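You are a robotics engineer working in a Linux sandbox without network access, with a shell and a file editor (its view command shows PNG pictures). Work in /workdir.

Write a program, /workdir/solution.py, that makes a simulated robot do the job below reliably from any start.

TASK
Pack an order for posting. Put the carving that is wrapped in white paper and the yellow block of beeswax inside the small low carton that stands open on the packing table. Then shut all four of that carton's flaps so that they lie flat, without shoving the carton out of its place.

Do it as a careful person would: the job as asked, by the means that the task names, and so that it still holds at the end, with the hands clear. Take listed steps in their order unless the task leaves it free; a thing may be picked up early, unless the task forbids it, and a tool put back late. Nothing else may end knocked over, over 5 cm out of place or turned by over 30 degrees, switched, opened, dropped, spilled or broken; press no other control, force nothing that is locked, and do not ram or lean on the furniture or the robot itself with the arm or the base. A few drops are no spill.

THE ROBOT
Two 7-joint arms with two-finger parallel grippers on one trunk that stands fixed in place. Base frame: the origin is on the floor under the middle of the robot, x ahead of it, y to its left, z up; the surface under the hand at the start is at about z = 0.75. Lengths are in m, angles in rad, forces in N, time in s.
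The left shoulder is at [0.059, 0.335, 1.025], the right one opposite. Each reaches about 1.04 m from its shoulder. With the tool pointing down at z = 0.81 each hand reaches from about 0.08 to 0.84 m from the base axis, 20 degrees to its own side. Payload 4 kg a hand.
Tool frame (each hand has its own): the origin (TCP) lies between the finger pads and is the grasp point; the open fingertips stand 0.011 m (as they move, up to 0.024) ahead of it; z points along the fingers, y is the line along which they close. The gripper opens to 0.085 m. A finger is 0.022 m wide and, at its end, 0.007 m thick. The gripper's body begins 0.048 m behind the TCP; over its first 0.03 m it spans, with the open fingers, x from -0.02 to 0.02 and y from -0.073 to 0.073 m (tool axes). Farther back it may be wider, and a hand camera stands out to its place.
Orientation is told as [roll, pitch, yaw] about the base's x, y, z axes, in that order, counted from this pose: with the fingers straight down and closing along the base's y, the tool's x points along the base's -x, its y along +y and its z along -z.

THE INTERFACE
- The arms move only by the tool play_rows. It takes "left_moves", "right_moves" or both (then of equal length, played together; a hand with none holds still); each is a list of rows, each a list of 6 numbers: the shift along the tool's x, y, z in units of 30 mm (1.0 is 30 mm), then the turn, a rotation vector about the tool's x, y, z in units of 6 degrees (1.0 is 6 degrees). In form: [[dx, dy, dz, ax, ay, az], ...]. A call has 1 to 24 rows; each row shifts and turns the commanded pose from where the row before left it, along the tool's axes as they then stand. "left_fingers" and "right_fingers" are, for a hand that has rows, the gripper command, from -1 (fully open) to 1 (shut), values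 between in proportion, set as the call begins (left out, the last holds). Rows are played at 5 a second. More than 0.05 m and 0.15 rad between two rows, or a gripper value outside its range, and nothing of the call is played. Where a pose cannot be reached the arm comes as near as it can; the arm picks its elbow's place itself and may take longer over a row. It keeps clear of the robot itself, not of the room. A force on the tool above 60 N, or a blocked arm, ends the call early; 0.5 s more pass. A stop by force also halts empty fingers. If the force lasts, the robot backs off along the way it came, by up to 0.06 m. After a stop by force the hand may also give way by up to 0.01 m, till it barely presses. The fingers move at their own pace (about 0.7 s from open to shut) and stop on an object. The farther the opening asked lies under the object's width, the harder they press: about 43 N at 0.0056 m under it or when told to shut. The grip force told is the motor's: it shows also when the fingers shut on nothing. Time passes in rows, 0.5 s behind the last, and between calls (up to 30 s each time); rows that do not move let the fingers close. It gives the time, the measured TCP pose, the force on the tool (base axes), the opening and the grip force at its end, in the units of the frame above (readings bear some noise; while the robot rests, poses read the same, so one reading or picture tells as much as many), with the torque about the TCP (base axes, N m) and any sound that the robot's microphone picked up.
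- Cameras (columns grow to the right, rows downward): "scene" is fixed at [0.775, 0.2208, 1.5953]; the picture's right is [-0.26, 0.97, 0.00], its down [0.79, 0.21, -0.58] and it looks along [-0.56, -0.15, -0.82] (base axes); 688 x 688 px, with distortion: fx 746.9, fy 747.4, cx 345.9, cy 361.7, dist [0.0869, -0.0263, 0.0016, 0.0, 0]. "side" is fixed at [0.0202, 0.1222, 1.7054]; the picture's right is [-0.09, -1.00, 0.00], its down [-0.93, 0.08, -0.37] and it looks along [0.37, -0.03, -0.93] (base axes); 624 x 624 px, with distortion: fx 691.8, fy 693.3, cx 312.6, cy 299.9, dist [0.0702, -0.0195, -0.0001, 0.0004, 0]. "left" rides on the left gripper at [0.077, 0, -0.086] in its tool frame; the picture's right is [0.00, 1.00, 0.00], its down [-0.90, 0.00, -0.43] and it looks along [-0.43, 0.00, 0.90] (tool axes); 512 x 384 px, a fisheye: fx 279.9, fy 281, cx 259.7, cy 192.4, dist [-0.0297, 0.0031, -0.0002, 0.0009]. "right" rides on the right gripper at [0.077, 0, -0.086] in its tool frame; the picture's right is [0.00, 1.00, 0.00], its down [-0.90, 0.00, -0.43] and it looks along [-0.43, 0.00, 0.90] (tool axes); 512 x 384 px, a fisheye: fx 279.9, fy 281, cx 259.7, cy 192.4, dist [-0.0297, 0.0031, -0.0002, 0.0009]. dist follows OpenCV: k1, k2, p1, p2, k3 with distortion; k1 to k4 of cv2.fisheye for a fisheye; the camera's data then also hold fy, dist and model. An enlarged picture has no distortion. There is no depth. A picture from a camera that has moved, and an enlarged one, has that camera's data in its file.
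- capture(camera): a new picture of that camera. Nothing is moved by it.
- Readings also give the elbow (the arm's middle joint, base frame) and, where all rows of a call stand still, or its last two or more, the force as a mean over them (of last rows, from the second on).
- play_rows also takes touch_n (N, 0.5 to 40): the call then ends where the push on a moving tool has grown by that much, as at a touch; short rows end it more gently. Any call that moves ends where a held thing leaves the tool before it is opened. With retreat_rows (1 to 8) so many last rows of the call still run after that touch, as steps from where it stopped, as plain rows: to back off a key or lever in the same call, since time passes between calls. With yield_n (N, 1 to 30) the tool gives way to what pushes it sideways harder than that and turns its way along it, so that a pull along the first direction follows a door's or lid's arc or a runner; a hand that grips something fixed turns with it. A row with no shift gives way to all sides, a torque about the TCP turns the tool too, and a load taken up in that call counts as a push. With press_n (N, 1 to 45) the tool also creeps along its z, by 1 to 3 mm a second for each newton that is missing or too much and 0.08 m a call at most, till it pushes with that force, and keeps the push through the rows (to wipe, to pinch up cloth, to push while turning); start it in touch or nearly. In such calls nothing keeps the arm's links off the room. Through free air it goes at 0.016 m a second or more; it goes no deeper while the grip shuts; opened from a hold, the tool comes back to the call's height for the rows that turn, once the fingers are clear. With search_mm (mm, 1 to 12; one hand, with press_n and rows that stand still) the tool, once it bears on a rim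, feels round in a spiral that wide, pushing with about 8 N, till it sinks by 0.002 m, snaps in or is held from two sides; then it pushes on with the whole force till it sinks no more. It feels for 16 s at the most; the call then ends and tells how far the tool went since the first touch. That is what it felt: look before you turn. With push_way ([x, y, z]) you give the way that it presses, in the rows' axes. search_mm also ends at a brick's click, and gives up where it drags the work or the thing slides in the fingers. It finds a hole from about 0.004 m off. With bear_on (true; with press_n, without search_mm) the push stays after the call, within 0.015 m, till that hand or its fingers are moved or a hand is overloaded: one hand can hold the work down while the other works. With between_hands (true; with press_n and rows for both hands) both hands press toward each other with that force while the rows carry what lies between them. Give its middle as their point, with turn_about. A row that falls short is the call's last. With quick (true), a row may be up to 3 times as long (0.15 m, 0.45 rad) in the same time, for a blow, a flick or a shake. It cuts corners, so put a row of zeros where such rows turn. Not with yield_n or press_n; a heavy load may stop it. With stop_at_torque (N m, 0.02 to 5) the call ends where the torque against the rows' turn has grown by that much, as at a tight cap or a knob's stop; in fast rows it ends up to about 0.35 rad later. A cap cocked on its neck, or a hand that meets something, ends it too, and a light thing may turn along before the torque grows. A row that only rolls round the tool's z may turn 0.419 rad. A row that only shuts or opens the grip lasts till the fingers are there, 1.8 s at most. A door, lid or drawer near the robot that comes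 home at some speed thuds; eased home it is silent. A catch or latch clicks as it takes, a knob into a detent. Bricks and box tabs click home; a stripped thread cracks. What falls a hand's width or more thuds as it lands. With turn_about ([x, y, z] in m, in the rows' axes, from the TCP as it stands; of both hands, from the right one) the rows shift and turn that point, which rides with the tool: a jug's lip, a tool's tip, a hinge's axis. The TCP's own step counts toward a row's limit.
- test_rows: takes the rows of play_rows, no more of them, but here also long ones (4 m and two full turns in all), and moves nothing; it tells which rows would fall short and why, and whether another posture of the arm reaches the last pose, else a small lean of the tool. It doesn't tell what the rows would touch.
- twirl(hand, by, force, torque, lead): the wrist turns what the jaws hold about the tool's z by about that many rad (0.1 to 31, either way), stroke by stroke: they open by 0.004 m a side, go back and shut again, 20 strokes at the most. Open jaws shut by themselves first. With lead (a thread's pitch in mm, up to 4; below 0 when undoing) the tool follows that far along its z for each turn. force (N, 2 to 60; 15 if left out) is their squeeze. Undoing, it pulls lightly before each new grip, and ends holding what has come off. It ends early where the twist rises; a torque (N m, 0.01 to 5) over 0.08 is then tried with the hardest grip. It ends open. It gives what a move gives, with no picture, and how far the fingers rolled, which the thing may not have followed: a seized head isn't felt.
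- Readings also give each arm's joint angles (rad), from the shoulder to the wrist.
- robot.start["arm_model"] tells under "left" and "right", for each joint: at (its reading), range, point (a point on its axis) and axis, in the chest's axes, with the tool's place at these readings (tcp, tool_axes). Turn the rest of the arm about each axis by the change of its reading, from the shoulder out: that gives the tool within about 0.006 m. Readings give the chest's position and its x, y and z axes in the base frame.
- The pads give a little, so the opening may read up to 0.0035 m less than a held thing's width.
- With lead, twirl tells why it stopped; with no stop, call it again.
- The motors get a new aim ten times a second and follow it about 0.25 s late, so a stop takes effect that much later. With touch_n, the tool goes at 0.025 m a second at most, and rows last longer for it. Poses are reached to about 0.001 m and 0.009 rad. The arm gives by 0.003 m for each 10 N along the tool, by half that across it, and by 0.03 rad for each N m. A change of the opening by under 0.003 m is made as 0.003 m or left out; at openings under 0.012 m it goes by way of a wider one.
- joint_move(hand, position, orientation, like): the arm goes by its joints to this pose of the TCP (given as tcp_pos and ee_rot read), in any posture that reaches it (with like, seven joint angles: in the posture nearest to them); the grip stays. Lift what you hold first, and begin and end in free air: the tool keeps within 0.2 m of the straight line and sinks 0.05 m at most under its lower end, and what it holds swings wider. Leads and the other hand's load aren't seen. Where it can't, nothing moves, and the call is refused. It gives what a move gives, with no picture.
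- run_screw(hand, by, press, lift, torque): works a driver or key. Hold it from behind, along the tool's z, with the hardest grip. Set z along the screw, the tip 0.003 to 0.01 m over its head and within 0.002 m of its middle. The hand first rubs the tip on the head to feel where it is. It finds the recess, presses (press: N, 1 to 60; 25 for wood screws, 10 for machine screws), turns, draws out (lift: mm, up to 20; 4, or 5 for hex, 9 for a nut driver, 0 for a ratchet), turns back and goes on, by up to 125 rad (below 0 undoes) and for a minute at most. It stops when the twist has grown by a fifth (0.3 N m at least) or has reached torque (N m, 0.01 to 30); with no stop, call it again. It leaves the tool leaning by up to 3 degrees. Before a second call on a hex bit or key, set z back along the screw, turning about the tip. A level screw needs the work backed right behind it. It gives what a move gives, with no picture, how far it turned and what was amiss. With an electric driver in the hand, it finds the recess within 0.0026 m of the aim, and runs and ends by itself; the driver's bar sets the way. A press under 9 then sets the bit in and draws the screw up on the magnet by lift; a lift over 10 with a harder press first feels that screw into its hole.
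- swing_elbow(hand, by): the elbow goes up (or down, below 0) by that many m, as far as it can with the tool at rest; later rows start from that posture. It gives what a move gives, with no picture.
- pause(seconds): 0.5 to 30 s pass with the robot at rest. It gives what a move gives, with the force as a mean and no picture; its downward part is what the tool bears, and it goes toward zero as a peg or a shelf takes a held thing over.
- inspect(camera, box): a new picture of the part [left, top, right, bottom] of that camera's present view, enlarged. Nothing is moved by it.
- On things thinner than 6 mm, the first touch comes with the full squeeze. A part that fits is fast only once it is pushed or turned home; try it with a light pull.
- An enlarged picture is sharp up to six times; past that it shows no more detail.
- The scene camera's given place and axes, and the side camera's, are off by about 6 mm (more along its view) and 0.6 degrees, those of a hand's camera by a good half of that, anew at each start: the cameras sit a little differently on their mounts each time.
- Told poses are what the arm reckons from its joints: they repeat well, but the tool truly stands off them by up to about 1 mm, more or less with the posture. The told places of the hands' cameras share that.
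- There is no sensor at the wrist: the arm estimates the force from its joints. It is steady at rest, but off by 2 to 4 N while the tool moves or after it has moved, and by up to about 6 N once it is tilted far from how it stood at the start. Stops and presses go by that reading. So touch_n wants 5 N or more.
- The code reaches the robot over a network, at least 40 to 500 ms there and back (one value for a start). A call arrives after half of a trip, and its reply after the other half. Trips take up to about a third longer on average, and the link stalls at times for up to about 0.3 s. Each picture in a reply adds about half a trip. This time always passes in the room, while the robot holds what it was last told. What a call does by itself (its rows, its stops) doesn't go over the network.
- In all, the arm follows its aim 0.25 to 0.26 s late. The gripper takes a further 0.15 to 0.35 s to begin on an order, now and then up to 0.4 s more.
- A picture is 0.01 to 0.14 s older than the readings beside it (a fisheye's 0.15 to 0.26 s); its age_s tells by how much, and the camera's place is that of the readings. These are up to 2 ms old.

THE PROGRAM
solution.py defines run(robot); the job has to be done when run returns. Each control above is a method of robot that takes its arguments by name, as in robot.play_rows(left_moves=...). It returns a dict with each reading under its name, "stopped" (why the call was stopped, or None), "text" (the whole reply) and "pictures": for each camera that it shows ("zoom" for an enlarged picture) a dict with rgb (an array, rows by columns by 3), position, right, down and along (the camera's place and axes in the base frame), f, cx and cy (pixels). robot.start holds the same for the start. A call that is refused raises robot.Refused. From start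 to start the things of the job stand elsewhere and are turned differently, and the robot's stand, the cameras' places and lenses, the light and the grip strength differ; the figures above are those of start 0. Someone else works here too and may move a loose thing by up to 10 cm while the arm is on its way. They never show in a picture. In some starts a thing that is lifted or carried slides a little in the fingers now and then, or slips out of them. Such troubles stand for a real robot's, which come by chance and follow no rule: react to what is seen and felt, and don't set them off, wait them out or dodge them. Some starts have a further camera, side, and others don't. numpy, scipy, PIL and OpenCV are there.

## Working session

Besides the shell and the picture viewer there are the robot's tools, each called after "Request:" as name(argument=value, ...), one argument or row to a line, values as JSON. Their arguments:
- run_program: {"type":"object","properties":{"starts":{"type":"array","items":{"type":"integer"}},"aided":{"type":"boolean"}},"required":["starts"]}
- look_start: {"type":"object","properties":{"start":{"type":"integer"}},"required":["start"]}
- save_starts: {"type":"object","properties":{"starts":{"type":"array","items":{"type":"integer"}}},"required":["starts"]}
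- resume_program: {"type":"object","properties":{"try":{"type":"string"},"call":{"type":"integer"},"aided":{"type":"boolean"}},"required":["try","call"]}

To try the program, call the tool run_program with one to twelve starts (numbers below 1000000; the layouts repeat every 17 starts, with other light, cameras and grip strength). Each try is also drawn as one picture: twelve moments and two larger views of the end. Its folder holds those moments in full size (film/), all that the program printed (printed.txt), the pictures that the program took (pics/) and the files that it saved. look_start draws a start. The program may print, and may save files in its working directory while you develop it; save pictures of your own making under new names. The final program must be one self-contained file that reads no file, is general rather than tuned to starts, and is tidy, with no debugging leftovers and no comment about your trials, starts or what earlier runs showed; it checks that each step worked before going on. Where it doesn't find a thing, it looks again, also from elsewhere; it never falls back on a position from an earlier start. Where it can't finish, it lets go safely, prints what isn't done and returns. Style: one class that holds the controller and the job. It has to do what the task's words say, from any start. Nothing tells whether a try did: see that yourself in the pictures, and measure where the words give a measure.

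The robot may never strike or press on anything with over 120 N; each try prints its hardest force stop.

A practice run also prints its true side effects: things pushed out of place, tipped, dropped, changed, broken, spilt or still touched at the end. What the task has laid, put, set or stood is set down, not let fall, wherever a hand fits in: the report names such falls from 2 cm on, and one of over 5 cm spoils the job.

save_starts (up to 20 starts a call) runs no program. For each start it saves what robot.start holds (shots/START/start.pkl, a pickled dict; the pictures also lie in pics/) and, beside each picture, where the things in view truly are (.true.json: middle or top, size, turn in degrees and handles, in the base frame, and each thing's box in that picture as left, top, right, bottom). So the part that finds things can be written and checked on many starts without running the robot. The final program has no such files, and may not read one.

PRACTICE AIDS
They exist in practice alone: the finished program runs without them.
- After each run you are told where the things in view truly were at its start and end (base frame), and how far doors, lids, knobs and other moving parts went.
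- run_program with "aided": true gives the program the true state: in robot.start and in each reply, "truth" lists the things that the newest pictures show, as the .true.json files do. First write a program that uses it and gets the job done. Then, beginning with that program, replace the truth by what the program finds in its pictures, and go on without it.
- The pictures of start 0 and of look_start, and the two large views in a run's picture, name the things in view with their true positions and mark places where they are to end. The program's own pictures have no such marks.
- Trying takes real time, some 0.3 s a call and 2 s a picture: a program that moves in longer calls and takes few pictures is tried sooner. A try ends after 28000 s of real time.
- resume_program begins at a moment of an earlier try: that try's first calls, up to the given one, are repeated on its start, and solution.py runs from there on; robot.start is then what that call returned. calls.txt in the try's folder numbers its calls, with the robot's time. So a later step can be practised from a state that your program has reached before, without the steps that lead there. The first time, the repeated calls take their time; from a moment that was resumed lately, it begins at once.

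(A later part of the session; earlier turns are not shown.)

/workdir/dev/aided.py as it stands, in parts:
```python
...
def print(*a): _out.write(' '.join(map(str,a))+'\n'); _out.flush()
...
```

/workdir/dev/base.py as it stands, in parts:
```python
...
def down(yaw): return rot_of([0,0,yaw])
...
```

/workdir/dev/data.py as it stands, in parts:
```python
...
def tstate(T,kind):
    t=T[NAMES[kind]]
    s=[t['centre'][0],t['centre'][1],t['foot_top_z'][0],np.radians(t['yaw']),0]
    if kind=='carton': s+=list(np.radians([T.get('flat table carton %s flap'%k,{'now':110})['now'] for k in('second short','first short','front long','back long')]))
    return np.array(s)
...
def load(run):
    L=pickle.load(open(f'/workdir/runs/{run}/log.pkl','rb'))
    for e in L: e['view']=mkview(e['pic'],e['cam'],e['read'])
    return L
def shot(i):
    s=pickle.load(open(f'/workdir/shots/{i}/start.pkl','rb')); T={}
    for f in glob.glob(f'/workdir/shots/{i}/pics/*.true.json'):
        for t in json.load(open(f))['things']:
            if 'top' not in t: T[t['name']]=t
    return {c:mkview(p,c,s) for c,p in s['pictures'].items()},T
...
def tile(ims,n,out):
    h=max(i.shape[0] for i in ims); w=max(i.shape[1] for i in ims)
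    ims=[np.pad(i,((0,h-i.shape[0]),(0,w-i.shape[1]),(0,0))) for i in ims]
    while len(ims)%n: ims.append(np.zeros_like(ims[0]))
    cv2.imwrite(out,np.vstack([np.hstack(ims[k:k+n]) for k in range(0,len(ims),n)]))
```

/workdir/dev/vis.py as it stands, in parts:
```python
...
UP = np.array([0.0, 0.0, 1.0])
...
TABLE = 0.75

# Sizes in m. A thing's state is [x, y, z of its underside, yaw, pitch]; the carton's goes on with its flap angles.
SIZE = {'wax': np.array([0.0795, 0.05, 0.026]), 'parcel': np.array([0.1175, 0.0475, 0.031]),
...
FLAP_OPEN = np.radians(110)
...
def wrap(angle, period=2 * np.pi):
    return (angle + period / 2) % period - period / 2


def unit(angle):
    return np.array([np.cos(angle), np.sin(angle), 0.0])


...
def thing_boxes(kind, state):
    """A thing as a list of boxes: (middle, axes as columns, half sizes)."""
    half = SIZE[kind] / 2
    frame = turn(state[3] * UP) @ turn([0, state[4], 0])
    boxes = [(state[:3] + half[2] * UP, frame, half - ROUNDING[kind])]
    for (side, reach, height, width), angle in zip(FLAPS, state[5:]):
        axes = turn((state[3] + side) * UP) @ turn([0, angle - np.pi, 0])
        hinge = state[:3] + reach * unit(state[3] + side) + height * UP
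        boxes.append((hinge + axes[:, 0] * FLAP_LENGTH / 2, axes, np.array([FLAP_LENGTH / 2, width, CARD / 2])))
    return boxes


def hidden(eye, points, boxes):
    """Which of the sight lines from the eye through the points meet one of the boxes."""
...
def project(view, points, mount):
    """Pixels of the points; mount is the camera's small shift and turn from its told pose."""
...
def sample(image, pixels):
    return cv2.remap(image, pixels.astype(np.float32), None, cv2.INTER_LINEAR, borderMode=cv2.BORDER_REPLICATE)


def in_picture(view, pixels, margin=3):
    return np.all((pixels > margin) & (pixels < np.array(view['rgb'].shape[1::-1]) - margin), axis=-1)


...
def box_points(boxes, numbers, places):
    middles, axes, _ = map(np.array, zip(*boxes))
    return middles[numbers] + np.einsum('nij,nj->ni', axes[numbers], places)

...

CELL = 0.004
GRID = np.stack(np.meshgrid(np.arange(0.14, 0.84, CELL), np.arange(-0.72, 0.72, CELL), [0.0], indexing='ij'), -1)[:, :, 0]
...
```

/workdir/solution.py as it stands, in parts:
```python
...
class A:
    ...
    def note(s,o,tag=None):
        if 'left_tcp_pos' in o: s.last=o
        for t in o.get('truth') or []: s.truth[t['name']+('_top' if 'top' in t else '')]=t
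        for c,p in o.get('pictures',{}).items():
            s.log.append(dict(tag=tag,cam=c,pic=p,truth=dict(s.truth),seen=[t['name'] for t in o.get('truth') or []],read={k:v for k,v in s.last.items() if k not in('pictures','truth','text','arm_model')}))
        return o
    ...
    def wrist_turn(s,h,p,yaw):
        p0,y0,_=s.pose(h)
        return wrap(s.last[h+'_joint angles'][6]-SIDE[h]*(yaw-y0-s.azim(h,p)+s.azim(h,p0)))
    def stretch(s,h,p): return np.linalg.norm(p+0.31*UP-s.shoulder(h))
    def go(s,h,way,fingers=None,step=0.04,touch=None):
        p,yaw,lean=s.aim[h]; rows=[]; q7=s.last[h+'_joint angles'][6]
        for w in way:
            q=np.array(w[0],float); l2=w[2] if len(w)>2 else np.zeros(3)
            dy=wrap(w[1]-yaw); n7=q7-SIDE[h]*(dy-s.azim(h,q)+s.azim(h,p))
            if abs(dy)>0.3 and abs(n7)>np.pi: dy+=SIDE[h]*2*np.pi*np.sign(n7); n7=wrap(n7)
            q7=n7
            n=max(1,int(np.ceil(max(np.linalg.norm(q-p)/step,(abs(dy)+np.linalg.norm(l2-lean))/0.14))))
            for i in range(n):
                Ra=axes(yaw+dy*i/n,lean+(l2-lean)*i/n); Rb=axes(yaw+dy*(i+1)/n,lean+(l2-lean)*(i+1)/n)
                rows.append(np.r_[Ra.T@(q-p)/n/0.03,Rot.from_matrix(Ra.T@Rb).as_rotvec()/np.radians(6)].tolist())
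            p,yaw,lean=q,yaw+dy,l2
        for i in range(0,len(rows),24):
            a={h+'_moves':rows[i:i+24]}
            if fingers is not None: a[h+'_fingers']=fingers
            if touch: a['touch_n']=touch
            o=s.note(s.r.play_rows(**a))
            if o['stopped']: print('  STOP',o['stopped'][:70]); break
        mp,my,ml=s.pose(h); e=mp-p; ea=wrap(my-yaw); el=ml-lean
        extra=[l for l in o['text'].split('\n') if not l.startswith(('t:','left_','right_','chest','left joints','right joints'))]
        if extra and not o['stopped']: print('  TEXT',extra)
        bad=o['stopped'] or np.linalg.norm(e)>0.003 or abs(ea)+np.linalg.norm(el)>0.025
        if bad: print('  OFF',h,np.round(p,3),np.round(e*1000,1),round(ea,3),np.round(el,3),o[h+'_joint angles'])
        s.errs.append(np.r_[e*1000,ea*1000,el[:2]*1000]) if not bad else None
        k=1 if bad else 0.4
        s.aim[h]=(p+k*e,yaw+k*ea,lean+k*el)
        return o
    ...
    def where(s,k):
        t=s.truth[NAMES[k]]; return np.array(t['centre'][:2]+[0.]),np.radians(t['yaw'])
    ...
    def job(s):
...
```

View /workdir/dev/t.png

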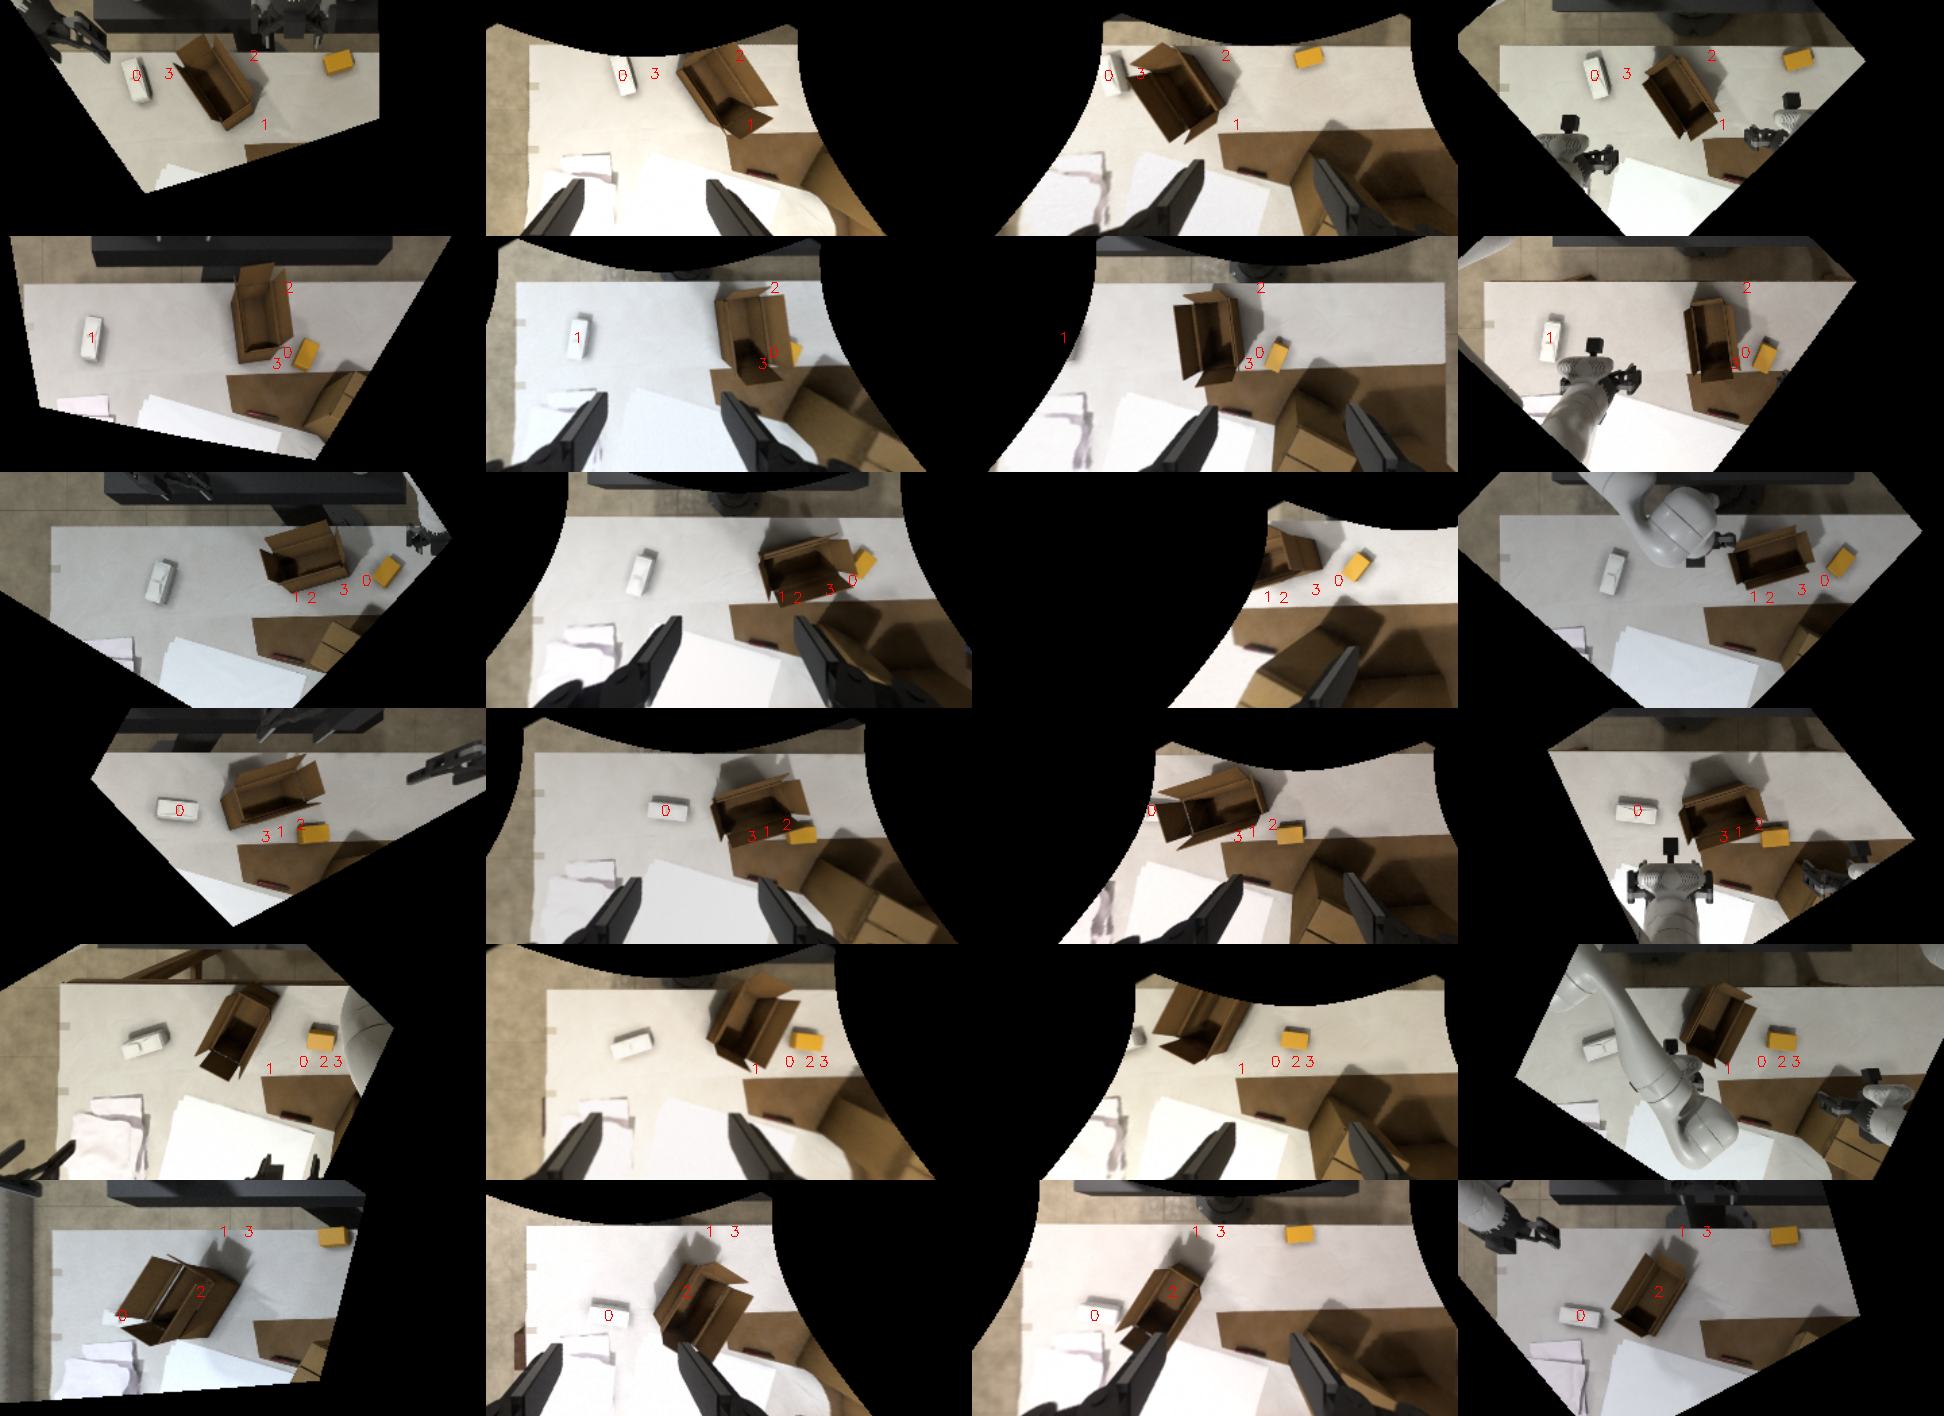

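```bash
cd /workdir; python - <<'E'
s=open('dev/vis.py').read()
s=s[:s.index('CELL = 0.004')]+'''CELL = 0.003
YAWS = np.radians(np.arange(0, 180, 10))
#            half length, half width, height, edge blur, full contrast
SIGN = {'wax': (0.04, 0.025, 0.018, 0.004, 0.3), 'parcel': (0.058, 0.0235, 0.029, 0.003, 0.08),
        'carton': (0.111, 0.066, 0.11, 0.009, 0.2)}


def rectangle_scores(view, kind, grid):
    """For each yaw and each cell of the grid: the share of the thing's four sides that shows there."""
    length, width, height, blur, contrast = SIGN[kind]
    points = grid + height * UP
    pixels = project(view, points, view.get('mount',np.zeros(6)))
    seen = in_picture(view, pixels, 6) & ~hidden(view['position'], points.reshape(-1, 3), view['blockers']).reshape(grid.shape[:2])
    top = cv2.GaussianBlur(sample(view['cues'][kind], pixels), (0, 0), blur / CELL)
    slope = np.stack(np.gradient(top), -1) * 2.5 * blur / CELL / contrast
    steep = np.linalg.norm(slope, axis=-1) + 1e-9
    cells = np.ceil(np.hypot(length, width) / CELL) + 1
    x, y = np.mgrid[-cells:cells + 1, -cells:cells + 1] * CELL
    scores = np.zeros((len(YAWS),) + top.shape, np.float32)
    for score, yaw in zip(scores, YAWS):
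        for side in range(4):
            (c, s, _), (depth, span) = unit(yaw + side * np.pi / 2), np.roll([length, width], side)
            line = np.maximum(1 - abs(c * x + s * y - depth) / CELL, 0) * (abs(c * y - s * x) < 0.9 * span)
            facing = np.maximum(slope @ [-c, -s] / steep, 0) ** 8 * np.tanh(steep) * seen
            score += cv2.filter2D(facing.astype(np.float32), -1, line / line.sum(), borderType=cv2.BORDER_CONSTANT) / 4
    return scores


def candidates(views, kind, middle=(0.49,0,TABLE), extent=(0.35,0.72), count=4):
    grid = np.stack(np.meshgrid(*[np.arange(-e, e, CELL) for e in extent], [0.0], indexing='ij'), -1)[:, :, 0] + middle
    total = 0
    for view in views:
        scores = rectangle_scores(view, kind, grid) ** POW
        if len(views) > 1:
            scores = np.array([cv2.GaussianBlur(cv2.dilate(s, np.ones((5, 5))), (0, 0), 1) for s in scores])
        total = total + scores
    found = []
    for _ in range(count):
        k, i, j = np.unravel_index(np.argmax(total), total.shape)
        found.append((float(total[k, i, j]), np.r_[grid[i, j], YAWS[k], 0, [FLAP_OPEN] * 4 * (kind == 'carton')]))
        total[:, np.linalg.norm(grid - grid[i, j], axis=-1) < 0.04] = 0
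    return found
POW=3
'''
open('dev/vis.py','w').write(s)
E
cat > /tmp/e.py <<'E'
import sys; sys.path.insert(0,'/workdir/dev')
from data import *
import time
Z=np.zeros(6)
for i in range(17):
    V,T=shot(i); line=f'{i:2d} {len(V)}'; t0=time.time()
    for k in('carton','wax','parcel'):
        t=tstate(T,k); C=candidates([v for c,v in V.items() if c!='side'],k)
        d=[np.linalg.norm(c[:2]-t[:2]) for _,c in C]; j=int(np.argmin(d))
        line+=f' | {k[0]} rank{j} d{d[j]*1000:3.0f} a{np.degrees(wrap(C[j][1][3]-t[3],np.pi)):3.0f} {C[j][0]:.2f} vs {max(c[0] for c,dd in zip(C,d) if dd>0.03):.2f}'
    print(line,round(time.time()-t0,1))
E
python /tmp/e.py
```

```text
 0 4 | c rank0 d 13 a  3 0.25 vs 0.09 | w rank0 d  6 a  2 1.03 vs 0.02 | p rank0 d  4 a  2 0.83 vs 0.60 7.1
 1 4 | c rank2 d 29 a -7 0.07 vs 0.11 | w rank0 d  6 a  4 0.69 vs 0.03 | p rank0 d 10 a -2 0.94 vs 0.38 6.8
 2 4 | c rank0 d  3 a  2 0.30 vs 0.17 | w rank0 d  2 a  2 0.58 vs 0.03 | p rank0 d  2 a  1 1.51 vs 0.41 6.6
 3 4 | c rank0 d  3 a  6 0.29 vs 0.15 | w rank0 d  4 a  4 0.80 vs 0.02 | p rank0 d  4 a  4 0.98 vs 0.35 6.5
 4 4 | c rank0 d  7 a -8 0.19 vs 0.10 | w rank0 d  4 a  4 0.44 vs 0.03 | p rank0 d  4 a -1 0.97 vs 0.39 6.6
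 5 4 | c rank0 d  4 a -6 0.20 vs 0.12 | w rank0 d  9 a -2 1.00 vs 0.03 | p rank0 d 11 a -3 0.66 vs 0.24 6.8
 6 4 | c rank0 d 11 a  3 0.38 vs 0.17 | w rank0 d  9 a  5 0.63 vs 0.02 | p rank0 d  9 a -4 1.14 vs 0.33 7.0
 7 4 | c rank0 d  9 a -3 0.21 vs 0.14 | w rank0 d  7 a -3 0.83 vs 0.05 | p rank0 d  3 a  2 1.08 vs 0.45 6.5
 8 4 | c rank0 d  2 a -1 0.42 vs 0.22 | w rank0 d  4 a -3 0.50 vs 0.05 | p rank0 d  1 a  0 0.98 vs 0.36 6.5
 9 4 | c rank0 d  4 a  4 0.18 vs 0.13 | w rank0 d 12 a -4 0.63 vs 0.03 | p rank0 d 13 a  3 0.70 vs 0.40 6.5
10 4 | c rank0 d  2 a  0 0.35 vs 0.11 | w rank0 d  3 a -3 0.65 vs 0.01 | p rank0 d  5 a -3 1.24 vs 0.21 6.7
11 4 | c rank0 d  9 a  2 0.13 vs 0.11 | w rank0 d  4 a  5 0.58 vs 0.02 | p rank1 d  4 a -1 0.42 vs 0.42 6.7
12 4 | c rank0 d 16 a -5 0.12 vs 0.04 | w rank0 d  3 a  5 0.61 vs 0.03 | p rank0 d  6 a -2 1.43 vs 0.36 7.0
13 4 | c rank0 d  6 a  0 0.21 vs 0.15 | w rank0 d  4 a  1 0.27 vs 0.01 | p rank0 d  4 a  4 0.54 vs 0.35 6.7
14 4 | c rank0 d  1 a -4 0.28 vs 0.13 | w rank0 d  4 a  4 0.56 vs 0.05 | p rank0 d  1 a -3 0.90 vs 0.37 7.1
15 4 | c rank0 d  2 a -5 0.20 vs 0.08 | w rank0 d  6 a -1 0.39 vs 0.02 | p rank0 d  4 a  1 1.71 vs 0.33 7.0
16 4 | c rank0 d  5 a -2 0.23 vs 0.15 | w rank0 d  1 a -3 0.85 vs 0.04 | p rank0 d  3 a  2 1.20 vs 0.31 6.9
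```

```bash
cd /workdir; cat > /tmp/f.py <<'E'
import sys; sys.path.insert(0,'/workdir/dev')
from data import *
import vis,time
Z=np.zeros(6)
S=[shot(i) for i in range(17)]
def ortho(view,kind,grid,height):
    points = grid + height * UP
    pixels = project(view, points, Z)
    seen = in_picture(view, pixels, 6) & ~hidden(view['position'], points.reshape(-1, 3), view['blockers']).reshape(grid.shape[:2])
    return sample(view['cues'][kind], pixels),seen
def cands(views,kind,cell,blur,contrast,height,fp,count=4):
    length,width=SIGN[kind][:2]
    grid = np.stack(np.meshgrid(np.arange(.14,.84,cell),np.arange(-.72,.72,cell), [TABLE], indexing='ij'), -1)[:, :, 0]
    sl=0; n=0
    for v in views:
        top,seen=ortho(v,kind,grid,height)
        top=cv2.GaussianBlur(top,(0,0),blur/cell)
        s=np.stack(np.gradient(top), -1) * 2.5 * blur / cell / contrast
        st=np.linalg.norm(s, axis=-1,keepdims=True) + 1e-9
        sl=sl+s/st*np.tanh(st)*seen[...,None]; n=n+seen
    slope=sl/np.maximum(n,max(1,len(views)/2))[...,None]
    steep = np.linalg.norm(slope, axis=-1) + 1e-9
    cells = np.ceil(np.hypot(length, width) / cell) + 1
    x, y = np.mgrid[-cells:cells + 1, -cells:cells + 1] * cell
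    scores = np.zeros((len(YAWS),) + top.shape, np.float32)
    for score, yaw in zip(scores, YAWS):
        for side in range(4):
            (c, s, _), (depth, span) = unit(yaw + side * np.pi / 2), np.roll([length, width], side)
            line = np.maximum(1 - abs(c * x + s * y - depth) / cell, 0) * (abs(c * y - s * x) < 0.9 * span)
            facing = np.maximum(slope @ [-c, -s] / steep, 0) ** fp * steep
            score += np.sqrt(np.maximum(cv2.filter2D(facing.astype(np.float32), -1, line / line.sum(), borderType=cv2.BORDER_CONSTANT),0)) / 4
    total=scores**2; found=[]
    for _ in range(count):
        k, i, j = np.unravel_index(np.argmax(total), total.shape)
        found.append((float(total[k, i, j]), np.r_[grid[i, j], YAWS[k], 0, [FLAP_OPEN] * 4 * (kind == 'carton')]))
        total[:, np.linalg.norm(grid - grid[i, j], axis=-1) < 0.04] = 0
    return found
for k,P in [('carton',(.004,.006,.2,.115,8)),('carton',(.004,.009,.3,.115,8)),('carton',(.004,.004,.3,.115,16)),('wax',(.004,.004,.3,.02,8)),('parcel',(.004,.004,.08,.029,8)),('parcel',(.004,.004,.15,.029,8)),('parcel',(.004,.004,.08,.029,16))]:
  for cams in (('scene','left','right'),('scene','left','right','side'),('left','right')):
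    R=[];D=[];t0=time.time()
    for V,T in S:
        t=tstate(T,k); C=cands([V[c] for c in cams],k,*P)
        d=np.array([np.linalg.norm(c[:2]-t[:2]) for _,c in C]); j=int(np.argmin(d))
        R.append(C[j][0]/max(c[0] for c,dd in zip(C,d) if dd>0.03) if d[j]<0.03 else 0); D.append(d[j])
    print(k,P,len(cams),np.sort(R).round(2)[[0,1,2,3,8]],np.sort(D).round(3)[-3:],round((time.time()-t0)/17,2))
E
python /tmp/f.py
```

```text
carton (0.004, 0.006, 0.2, 0.115, 8) 3 [0.76 1.14 1.35 1.45 1.76] [0.01  0.016 0.019] 0.46
carton (0.004, 0.006, 0.2, 0.115, 8) 4 [1.73 1.76 1.77 1.79 1.96] [0.006 0.007 0.01 ] 0.48
carton (0.004, 0.006, 0.2, 0.115, 8) 2 [0.66 1.05 1.19 1.35 1.81] [0.009 0.01  0.018] 0.45
carton (0.004, 0.009, 0.3, 0.115, 8) 3 [0.95 1.24 1.28 1.37 1.64] [0.006 0.009 0.016] 0.44
carton (0.004, 0.009, 0.3, 0.115, 8) 4 [1.56 1.6  1.69 1.69 1.87] [0.005 0.006 0.01 ] 0.45
carton (0.004, 0.009, 0.3, 0.115, 8) 2 [0.54 1.2  1.25 1.3  1.83] [0.012 0.019 0.019] 0.44
carton (0.004, 0.004, 0.3, 0.115, 16) 3 [1.06 1.08 1.4  1.59 1.89] [0.012 0.019 0.021] 0.46
carton (0.004, 0.004, 0.3, 0.115, 16) 4 [1.69 1.91 2.05 2.14 2.35] [0.008 0.01  0.011] 0.48
carton (0.004, 0.004, 0.3, 0.115, 16) 2 [0.74 0.98 1.11 1.4  1.94] [0.014 0.015 0.024] 0.45
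wax (0.004, 0.004, 0.3, 0.02, 8) 3 [3.23 4.11 4.26 4.84 6.49] [0.008 0.009 0.009] 0.38
wax (0.004, 0.004, 0.3, 0.02, 8) 4 [4.44 4.53 4.56 5.04 6.78] [0.007 0.009 0.009] 0.38
wax (0.004, 0.004, 0.3, 0.02, 8) 2 [3.28 3.98 4.4  6.16 6.87] [0.008 0.009 0.009] 0.35
parcel (0.004, 0.004, 0.08, 0.029, 8) 3 [1.   1.09 1.14 1.18 1.58] [0.008 0.009 0.01 ] 0.36
parcel (0.004, 0.004, 0.08, 0.029, 8) 4 [1.02 1.22 1.39 1.39 1.61] [0.006 0.006 0.007] 0.38
parcel (0.004, 0.004, 0.08, 0.029, 8) 2 [0.95 1.11 1.11 1.11 1.6 ] [0.006 0.007 0.012] 0.36
parcel (0.004, 0.004, 0.15, 0.029, 8) 3 [0.9  1.   1.07 1.07 1.62] [0.008 0.009 0.011] 0.33
parcel (0.004, 0.004, 0.15, 0.029, 8) 4 [0.96 1.19 1.29 1.35 1.58] [0.006 0.006 0.006] 0.37
parcel (0.004, 0.004, 0.15, 0.029, 8) 2 [0.93 0.98 1.03 1.15 1.47] [0.005 0.006 0.008] 0.35
parcel (0.004, 0.004, 0.08, 0.029, 16) 3 [0.88 1.08 1.12 1.15 1.59] [0.008 0.009 0.01 ] 0.38
parcel (0.004, 0.004, 0.08, 0.029, 16) 4 [1.01 1.22 1.33 1.34 1.62] [0.005 0.006 0.006] 0.39
parcel (0.004, 0.004, 0.08, 0.029, 16) 2 [0.85 1.08 1.09 1.13 1.6 ] [0.006 0.008 0.012] 0.36
```

```bash
cd /workdir; cat > dev/core.py <<'E'
"""Packs the beeswax and the wrapped carving into the low carton, then folds its four flaps shut.

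The wax goes in crosswise and is slid to one end; the carving (the parcel) goes in lengthwise beside it.
Things are found by their outlines: a coarse search over the table, then a fit of box models to the edges.
"""
import cv2
import numpy as np

UP = np.array([0.0, 0.0, 1.0])
TABLE = 0.75

# A thing's state is [x, y, z of its underside, yaw, pitch]; the carton's goes on with its four flap angles.
SIZE = {'wax': np.array([0.0795, 0.05, 0.026]), 'parcel': np.array([0.1175, 0.0475, 0.031]),
        'carton': np.array([0.19, 0.10, 0.066])}
ROUNDING = {'wax': 0.003, 'parcel': 0.003, 'carton': 0.0}
CARD = 0.004
FLOOR = TABLE + 0.003
INNER_END = 0.092
FLAP_LENGTH = 0.048
FLAP_OPEN = np.radians(110)
# For each flap, the short ones first: the way it faces, its hinge's offset and height, and half its width.
FLAPS = [(0.0, 0.095, 0.068, 0.045), (np.pi, 0.095, 0.068, 0.045),
         (-np.pi / 2, 0.05, 0.073, 0.09), (np.pi / 2, 0.05, 0.073, 0.09)]

# The rectangle that each thing shows from above: half length, half width, height, and a clear step of its cue.
TOP_VIEW = {'wax': (0.04, 0.025, 0.02, 0.3), 'parcel': (0.058, 0.0235, 0.029, 0.08),
            'carton': (0.111, 0.066, 0.115, 0.3)}
FAINT_STEP = {'wax': 0.08, 'parcel': 0.04, 'carton': 0.08}
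CELL = 0.004
GOOD_FIT = 0.6
MOUNT_SPREAD = np.array([0.003] * 3 + [0.005] * 3)

SIDE = {'left': 1, 'right': -1}
HANGING = np.diag([-1.0, 1.0, -1.0])
ELBOW_UP = [-0.46, 0.06, 0.0, 1.7, 0.0, 1.4, 0.0]
WRIST = 0.31
WRIST_RANGE = (0.255, 0.715)
FULL_OPENING = 0.085
SHUT_TIP = 0.024
CARRY = 0.935
# How far the fingertips reach down a thing's sides, and the lowest TCP at which the knuckles clear the carton.
GRIP_DEPTH = {'wax': 0.021, 'parcel': 0.017}
LOWEST = {'wax': 0.783, 'parcel': 0.803}


# ---- geometry

def wrap(angle, period=2 * np.pi):
    return (angle + period / 2) % period - period / 2


def unit(angle):
    return np.array([np.cos(angle), np.sin(angle), 0.0])


def flat(point):
    return np.array([point[0], point[1], 0.0])


def turn(vector):
    return cv2.Rodrigues(np.array(vector, float))[0]


def tool_axes(yaw, lean):
    return turn(lean) @ turn(yaw * UP) @ HANGING


def from_shoulder(hand, point):
    return point[:3] - np.array([0.06, 0.33 * SIDE[hand], 1.025])


def bearing(hand, point):
    return np.arctan2(*from_shoulder(hand, point)[1::-1])


def least_lean(hand, point, back=0.0):
    """The smallest tilt that lets the wrist reach, with the TCP `back` behind the point on the tool's axis."""
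    wrist = from_shoulder(hand, point + (WRIST + back) * UP)
    distance = np.hypot(*wrist[:2])
    excess = distance - np.clip(distance, *np.sqrt(np.maximum(np.square(WRIST_RANGE) - wrist[2] ** 2, 0)))
    return np.cross(flat(wrist) / distance, UP) * np.arcsin(np.clip(excess / (WRIST + back), -0.6, 0.6))


def thing_boxes(kind, state):
    """A thing as a list of boxes: (middle, axes as columns, half sizes)."""
    half = SIZE[kind] / 2
    middle = state[:3] + half[2] * UP
    if kind != 'carton':
        return [(middle, turn(state[3] * UP) @ turn([0, state[4], 0]), half - ROUNDING[kind])]
    boxes = [(state[:3], turn(state[3] * UP), np.r_[half[:2] - CARD, CARD / 2])]
    for number, (facing, offset, height, width) in enumerate(FLAPS):
        wall = turn((state[3] + facing) * UP)
        flap = wall @ turn([0, state[5 + number] - np.pi, 0])
        hinge = state[:3] + offset * wall[:, 0] + height * UP
        boxes += [(middle + (offset - CARD / 2) * wall[:, 0], wall, np.array([CARD / 2, half[1 - number // 2], half[2]])),
                  (hinge + flap[:, 0] * FLAP_LENGTH / 2, flap, np.array([FLAP_LENGTH / 2, width, CARD / 2]))]
    return boxes


def gripper_boxes(tcp, axes, opening):
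    """The hand as boxes: its body and, on each side, the fingertip and the knuckle."""
    tip = np.interp(opening, [0, 0.05, 0.07, FULL_OPENING], [SHUT_TIP, 0.021, 0.016, 0.011])
    spans = [((-0.035, 0.035), (-0.04, 0.04), (-0.14, -0.048))]
    for side in (-1, 1):
        spans += [((-0.013, 0.013), side * (opening / 2 + np.array([-0.002, 0.012])), (tip - 0.04, tip + 0.002)),
                  ((-0.021, 0.021), side * (opening / 2 + np.array([-0.004, 0.036])), (-0.1, tip - 0.035))]
    return [(tcp + axes @ np.mean(span, axis=1), axes, np.ptp(span, axis=1) / 2) for span in spans]


def box_points(boxes, numbers, places):
    middles, axes, _ = map(np.array, zip(*boxes))
    return middles[numbers] + np.einsum('nij,nj->ni', axes[numbers], places)


def clearance(tcp, yaw, boxes):
    """The gap that fingers, knuckles and camera keep from the boxes while the open hand comes down to tcp."""
    lattice = np.stack(np.meshgrid(*[np.linspace(-1, 1, 13)] * 3), -1).reshape(-1, 3)
    points = np.concatenate([middle + lattice * half @ axes.T for middle, axes, half in boxes])
    x, y, z = ((points - tcp) @ tool_axes(yaw, np.zeros(3))).T
    parts = [(0.0, 0.012, 0.048, 0.02), (0.0, 0.021, 0.073, -0.02), (0.025, 0.075, 0.03, -0.06)]
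    return min(np.max([abs(x - middle) - thick, abs(y) - wide, z - low], axis=0).min()
               for middle, thick, wide, low in parts)


def hidden(eye, points, boxes, depth=1.0):
    """Which sight lines from the eye meet a box before they have gone `depth` times as far as their points."""
    hit = np.zeros(points.shape[:-1], bool)
    for middle, axes, half in boxes:
        origin, way = (eye - middle) @ axes, (points - eye) @ axes + 1e-12
        a, b = (-half - origin) / way, (half - origin) / way
        hit |= np.maximum(np.minimum(a, b).max(-1), 0) < np.minimum(np.maximum(a, b).min(-1), depth)
    return hit


# ---- vision

def make_view(picture, mount, blockers):
    """A picture balanced on the white table, with a cue for each thing in which it stands out from its ground."""
    rgb = cv2.GaussianBlur(picture['rgb'].astype(np.float32), (0, 0), 0.8)
    pixels = rgb[::4, ::4].reshape(-1, 3)
    pale = pixels.min(1)
    rgb /= np.maximum(np.median(pixels[pale >= np.percentile(pale, 80)], axis=0), 1)
    red, green, blue = cv2.split(rgb)
    cues = {'wax': (red + green) / 2 - blue, 'parcel': np.log(blue + 0.1),
            'carton': np.clip((red - blue) / (red + blue + 0.08), 0, 0.5)}
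    axes = np.array([picture['right'], picture['down'], picture['along']]).T
    return dict(picture, rgb=rgb, cues=cues, axes=axes, eye=np.array(picture['position']), mount=mount,
                blockers=blockers)


def project(view, points):
    """The pixels of points. The view's mount is its camera's small shift and turn from the told pose."""
    local = ((points - view['eye']) @ view['axes'] - view['mount'][:3]) @ turn(view['mount'][3:])
    xy = local[..., :2] / np.maximum(local[..., 2:], 1e-3)
    r = np.maximum(np.linalg.norm(xy, axis=-1, keepdims=True), 1e-9)
    k = view.get('dist', np.zeros(5))
    if view.get('model') == 'fisheye':
        ray = np.arctan(r)
        xy = xy / r * ray * np.polyval([k[3], k[2], k[1], k[0], 1], ray ** 2)
    else:
        r2, skew = np.minimum(r, 1) ** 2, np.array([k[3], k[2]])
        xy = xy * (np.polyval([k[4], k[1], k[0], 1], r2) + 2 * np.clip(xy, -1, 1) @ skew[:, None]) + r2 * skew
    return xy * [view['f'], view.get('fy', view['f'])] + [view['cx'], view['cy']]


def sample(image, pixels):
    return cv2.remap(image, pixels.astype(np.float32), None, cv2.INTER_LINEAR, borderMode=cv2.BORDER_REPLICATE)


def in_sight(view, points, pixels):
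    inside = np.all((pixels > 4) & (pixels < np.array(view['rgb'].shape[1::-1]) - 5), axis=-1)
    return inside & ~hidden(view['eye'], points, view['blockers'])


def outline(view, kind, boxes):
    """Points on the rims that the boxes show in a view: for each its box, its place in that box, the way out."""
    found = []
    for number, (middle, axes, half) in enumerate(boxes):
        eye = (view['eye'] - middle) @ axes
        for along in np.flatnonzero(half > CARD):
            across = [(along + 1) % 3, (along + 2) % 3]
            for signs in ((1, 1), (1, -1), (-1, 1), (-1, -1)):
                if np.sum(signs * eye[across] > half[across]) == 1:
                    places = np.zeros((int(half[along] / 0.002), 3))
                    places[:, along] = np.linspace(0.002 - half[along], half[along] - 0.002, len(places))
                    places[:, across] = signs * half[across]
                    out = np.cross(places[0] - eye, np.eye(3)[along])
                    out *= np.sign(out @ places[0]) / np.linalg.norm(out)
                    found.append((np.full(len(places), number), places + ROUNDING[kind] * out,
                                  np.tile(axes @ out, (len(places), 1))))
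    return map(np.concatenate, zip(*found))


def find_edges(view, kind, state, span):
    """Looks for the picture's edge up to `span` pixels to either side of each visible point of the outline."""
    boxes = thing_boxes(kind, state)
    numbers, places, outs = outline(view, kind, boxes)
    points = box_points(boxes, numbers, places)
    beyond = points + outs * 3 * np.linalg.norm(points - view['eye'], axis=1, keepdims=True) / view['f']
    pixels = project(view, points)
    keep = in_sight(view, points, pixels) & ~hidden(view['eye'], beyond, boxes, np.inf)
    if not keep.any():
        return None
    pixels, normals = pixels[keep], (project(view, beyond) - pixels)[keep]
    normals /= np.linalg.norm(normals, axis=1, keepdims=True)
    offsets = np.arange(-span - 2, span + 2.1, 0.5)
    lines = pixels[:, None] + offsets[:, None] * normals[:, None]
    colour, cue = sample(view['rgb'], lines), sample(view['cues'][kind], lines)
    drop = (cue[:, :-8] - cue[:, 8:]) / FAINT_STEP[kind]
    sharp = np.linalg.norm(colour[:, 3:-5] - colour[:, 5:-3], axis=2) * np.clip(drop, 0, 1)
    offsets = offsets[4:-4]
    best = np.argmax(sharp * np.exp(-0.5 * (offsets / span) ** 2), axis=1)
    weights = sharp ** 2 * (abs(offsets - offsets[best, None]) < 1.6) + 1e-12
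    gaps = weights @ offsets / weights.sum(1)
    return dict(view=view, numbers=numbers[keep], places=places[keep], normals=normals, gaps=gaps,
                targets=pixels + gaps[:, None] * normals, trust=np.clip(drop[np.arange(len(best)), best] - 0.5, 0, 1))


def match(view, kind, state):
    """The share of the thing's visible outline that lies on an edge of the picture."""
    edges = find_edges(view, kind, state, 4)
    return float(np.sum(edges['trust'] * (abs(edges['gaps']) < 2)) / max(len(edges['gaps']), 35)) if edges else 0.0


def fit(views, kind, state, spread, mount_spread=0.0, spans=(14, 9, 5, 3)):
    """Moves the state, and the views' common mount, till the outline lies on the edges; returns both.

    The spreads tell how far each number may be off; one with no spread stays as it is."""
    guess, scale = np.r_[state, views[0]['mount']], np.r_[spread, np.zeros(6) + mount_spread]
    free = np.diag(scale)[:, scale > 0]
    change = np.zeros(free.shape[1])

    def misses(values, found):
        boxes = thing_boxes(kind, values[:-6])
        pixels = [project(dict(e['view'], mount=values[-6:]), box_points(boxes, e['numbers'], e['places'])) for e in found]
        return np.concatenate([np.sum((p - e['targets']) * e['normals'], axis=1) for p, e in zip(pixels, found)])

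    for span in spans:
        now = guess + free @ change
        found = list(filter(None, [find_edges(dict(view, mount=now[-6:]), kind, now[:-6], span) for view in views]))
        if not found:
            break
        trust, miss = np.concatenate([e['trust'] for e in found]), misses(now, found)
        slopes = np.array([misses(now + 0.01 * way, found) - miss for way in free.T]).T / 0.01
        step = np.zeros(len(change))
        for width in (span, span / 2, span / 4, span / 4):
            weighted = slopes.T * 0.3 * trust / (1 + ((miss + slopes @ step) / width) ** 2) ** 2
            step = -np.linalg.solve(weighted @ slopes + np.eye(len(change)), weighted @ miss + change)
        change += step
    return np.split(guess + free @ change, [len(state)])


def refit(view, kind, state):
    """The state of a thing that lies about there, with the share of its outline that fits."""
    spread = np.r_[0.02, 0.02, 0, 0.2, 0, [0.15 * (angle > 1) for angle in state[5:]]]
    state, _ = fit([view], kind, state, spread)
    return match(view, kind, state), state


def read_flaps(view, state):
    """The carton's state with each flap at the angle that fits best, if that is clearly better than the old one."""
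    for number in range(5, 9):
        trials = [np.r_[state[:number], angle, state[number + 1:]] for angle in np.radians([0, *range(50, 181, 5)])]
        best = max(trials, key=lambda trial: match(view, 'carton', trial))
        if match(view, 'carton', best) > match(view, 'carton', state) + 0.04:
            state = best
    return state


def ground_slopes(views, kind, grid):
    """How the thing's cue falls and rises over the grid, as the views agree on it; each step counts up to 1."""
    height, contrast = TOP_VIEW[kind][2:]
    points, total, count = grid + height * UP, 0, 0
    for view in views:
        pixels = project(view, points)
        seen = in_sight(view, points, pixels)[..., None]
        slope = np.stack(np.gradient(cv2.GaussianBlur(sample(view['cues'][kind], pixels), (0, 0), 1)), -1)
        steep = np.linalg.norm(slope, axis=-1, keepdims=True) + 1e-9
        total, count = total + slope / steep * np.tanh(2.5 * steep / contrast) * seen, count + seen
    return total / np.maximum(count, max(1, len(views) / 2))


def table_grid(middle, extent):
    steps = [np.arange(m - e, m + e, CELL) for m, e in zip(middle, extent)]
    return np.stack(np.meshgrid(*steps, [TABLE], indexing='ij'), -1)[:, :, 0]


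def search(views, kind, middle=(0.49, 0.0), extent=(0.35, 0.72)):
    """The places in a region that look most like the thing, as (share of the outline that fits, state), best first."""
    grid, yaws = table_grid(middle, extent), np.radians(np.arange(0, 180, 10))
    slope = ground_slopes(views, kind, grid)
    steep = np.linalg.norm(slope, axis=-1) + 1e-9
    cells = np.ceil(np.hypot(*TOP_VIEW[kind][:2]) / CELL) + 1
    x, y = np.mgrid[-cells:cells + 1, -cells:cells + 1] * CELL
    scores = np.zeros((len(yaws),) + steep.shape)
    for score, yaw in zip(scores, yaws):
        for side in range(4):
            (c, s, _), (depth, span) = unit(yaw + side * np.pi / 2), np.roll(TOP_VIEW[kind][:2], side)
            line = np.maximum(1 - abs(c * x + s * y - depth) / CELL, 0) * (abs(c * y - s * x) < 0.9 * span)
            facing = (np.maximum(slope @ [-c, -s] / steep, 0) ** 8 * steep).astype(np.float32)
            score += np.sqrt(abs(cv2.filter2D(facing, -1, line / line.sum(), borderType=cv2.BORDER_CONSTANT)))
    found = []
    for _ in range(4):
        k, i, j = np.unravel_index(np.argmax(scores), scores.shape)
        scores[:, np.linalg.norm(grid - grid[i, j], axis=-1) < 0.03] = 0
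        state = np.r_[grid[i, j], yaws[k], 0, [FLAP_OPEN] * 4 if kind == 'carton' else []]
        fits = sorted((refit(view, kind, state) for view in views), key=lambda result: -result[0])
        found.append((np.mean([share for share, _ in fits[:3]]), fits[0][1]))
    return sorted(found, key=lambda result: -result[0])


class Packer:
    """The controller and the job."""

    def __init__(self, robot):
        self.robot = robot
        self.reading = robot.start
        self.aim = {hand: self.pose(hand) for hand in SIDE}
        self.mounts = {}
        self.where = {}
        self.hand = None
        self.held = None
        self.blocked = []
        self.to_do = ['put the beeswax into the carton', 'put the carving into the carton', 'shut the flaps']

    # ---- moving

    def pose(self, hand):
        """The measured TCP as (position, yaw, lean)."""
        roll, pitch, yaw = self.reading[hand + '_ee_rot']
        frame = turn(yaw * UP) @ turn([0, pitch, 0]) @ turn([roll, 0, 0])
        lean = np.cross(UP, frame[:, 2]) / np.sinc(np.arccos(min(frame[2, 2], 1)) / np.pi)
        ahead = turn(-lean) @ frame[:, 0]
        return np.array(self.reading[hand + '_tcp_pos']), np.arctan2(ahead[1], ahead[0]), lean

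    def opening(self):
        return self.reading[self.hand + '_width']

    def twist(self, point, yaw):
        """The angle that the last joint would have at this pose."""
        position, old_yaw, _ = self.pose(self.hand)
        turned = yaw - old_yaw - bearing(self.hand, point) + bearing(self.hand, position)
        return wrap(self.reading[self.hand + '_joint angles'][6] - SIDE[self.hand] * turned)

    def easy_yaw(self, point, yaw):
        """Of a yaw and its opposite, the one that keeps the last joint farther from its limits."""
        return min((yaw, yaw + np.pi), key=lambda option: abs(self.twist(point, option)))

    def move(self, points, yaw=None, lean=None, step=0.04, **options):
        """Takes the working hand through the points in straight lines; tells whether it got to the last."""
        hand, rows = self.hand, []
        here, here_yaw, here_lean = self.aim[hand]
        turning = 0 if yaw is None else wrap(yaw - here_yaw)
        if abs(turning) > 0.3:
            turning = (bearing(hand, points[0]) - bearing(hand, here)
                       - SIDE[hand] * (self.twist(points[0], yaw) - self.reading[hand + '_joint angles'][6]))
            turning += wrap(yaw - here_yaw - turning)
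        for point in points:
            tilting = (least_lean(hand, point) if lean is None else lean) - here_lean
            count = int(max(np.linalg.norm(point - here) / step, (abs(turning) + np.linalg.norm(tilting)) / 0.14)) + 1
            axes = [tool_axes(here_yaw + t * turning, here_lean + t * tilting) for t in np.linspace(0, 1, count + 1)]
            rows += [np.r_[(point - here) @ a / count / 0.03, cv2.Rodrigues(a.T @ b)[0].ravel() / np.radians(6)].tolist()
                     for a, b in zip(axes, axes[1:])]
            here, here_yaw, here_lean, turning = point, here_yaw + turning, here_lean + tilting, 0
        rows.append([0.0] * 6)
        for first in range(0, len(rows), 24):
            self.reading = self.robot.play_rows(**{hand + '_moves': rows[first:first + 24]}, **options)
            if self.reading['stopped']:
                break
        position, yaw, lean = self.pose(hand)
        errors = position - here, wrap(yaw - here_yaw), lean - here_lean
        arrived = not self.reading['stopped'] and np.linalg.norm(errors[0]) < 0.004 and np.linalg.norm(np.r_[errors[1:]]) < 0.03
        # Rows add to the commanded pose, which is not told: follow it, drawn toward what is measured.
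        pull = 0.4 if arrived and 'press_n' not in options else 1
        self.aim[hand] = tuple(aim + pull * error for aim, error in zip((here, here_yaw, here_lean), errors))
        return arrived

    def grip(self, opening):
        command = 1 - 2 * min(opening, FULL_OPENING) / FULL_OPENING
        self.reading = self.robot.play_rows(**{self.hand + '_moves': [[0.0] * 6], self.hand + '_fingers': command})

    def rise(self):
        position = self.aim[self.hand][0]
        return position[2] > CARRY - 0.005 or self.move([flat(position) + CARRY * UP])

    def hover(self, point, yaw, height):
        """Points the tool at a place on the table from this height, leaning in where the arm is too short."""
        target = flat(point) + 0.8 * UP
        lean = least_lean(self.hand, target, height - 0.8)
        self.rise()
        return self.move([target + turn(lean) @ UP * (height - 0.8)], yaw, lean)

    def park(self, by_joints=False):
        """Takes the working hand out to its own side; by joints, it also gets its elbow up."""
        side = SIDE[self.hand]
        place, yaw = [0.36, 0.48 * side, 1.08], wrap(np.pi + 0.4 * side)
        self.rise()
        if by_joints:
            try:
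                self.reading = self.robot.joint_move(hand=self.hand, position=place, orientation=[0.0, 0.0, yaw],
                                                     like=[side * ELBOW_UP[0] * ELBOW_SIGN[self.hand]] + ELBOW_UP[1:])
                self.aim[self.hand] = self.pose(self.hand)
                return
            except self.robot.Refused:
                pass
        self.move([np.array(place)], yaw)

    def use(self, hand):
        if self.hand not in (None, hand):
            self.park()
        self.hand = hand

    def reaches(self, hand, state, lean):
        return np.linalg.norm(least_lean(hand, flat(state) + 0.86 * UP)) <= lean

    def nearest_hand(self, state):
        return min(SIDE, key=lambda hand: np.linalg.norm(from_shoulder(hand, state)))

    # ---- looking

    def view_of(self, camera, picture):
        blockers = []
        if camera in SIDE:
            position, yaw, lean = self.pose(camera)
            blockers = gripper_boxes(position, tool_axes(yaw, lean), self.reading[camera + '_width'])
        return make_view(picture, self.mounts.get(camera, np.zeros(6)), blockers)

    def capture(self, camera):
        reply = self.robot.capture(camera=camera)
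        return self.view_of(camera, reply['pictures'][camera])

    def look(self, kind):
        """A new view from the working hand, which knows what may hide this thing."""
        view = self.capture(self.hand)
        if kind != 'carton':
            view['blockers'] += thing_boxes('carton', self.where['carton'])
        elif self.held:
            view['blockers'] += [(middle, axes, half + 0.008) for middle, axes, half in thing_boxes(*self.in_hand())]
        return view

    def recognise(self, kind, view):
        """Finds the thing in a close view, where it was or near there; tells whether it did."""
        old = self.where[kind]
        results = [refit(view, kind, old)]
        if results[0][0] < 0.8 and kind == 'carton':
            results.append(refit(view, kind, read_flaps(view, old)))
        if max(share for share, _ in results) < 0.8:
            results += search([view], kind, old[:2], (0.22, 0.22))
        share, state = max(results, key=lambda result: result[0])
        if share > GOOD_FIT:
            self.where[kind] = state
        return share > GOOD_FIT

    def inspect(self, kind):
        """Looks at the place of a thing from close by, if need be from both its ends; tells whether it is there."""
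        state = self.where[kind]
        yaw = self.easy_yaw(state, state[3])
        for other in (yaw, self.easy_yaw(state, yaw + np.pi / 2)):
            self.hover(state, other, 1.0 if kind == 'carton' else 0.96)
            if self.recognise(kind, self.look(kind)):
                return True
        return False

    def survey(self, ahead, aside):
        """New views of the whole table: from each free hand, then from the fixed cameras."""
        views = []
        for hand in [self.hand] if self.held else SIDE:
            self.use(hand)
            self.rise()
            self.move([np.array([ahead, aside * SIDE[hand], 1.1])], np.pi)
            views.append(self.capture(hand))
        self.park()
        return views + [self.capture(camera) for camera in self.robot.start['pictures'] if camera not in SIDE]

    def locate(self, kind):
        """Finds a thing from close by. If it is not where it was, searches the table from several places."""
        hand = self.hand
        if self.inspect(kind):
            return
        for ahead, aside in ((0.5, 0.25), (0.4, 0.1), (0.55, 0.4)):
            for _, state in search(self.survey(ahead, aside), kind)[:2]:
                self.where[kind] = state
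                self.use(hand if self.held else self.nearest_hand(state))
                if self.inspect(kind):
                    return
        raise RuntimeError(f'the {kind} was not found')

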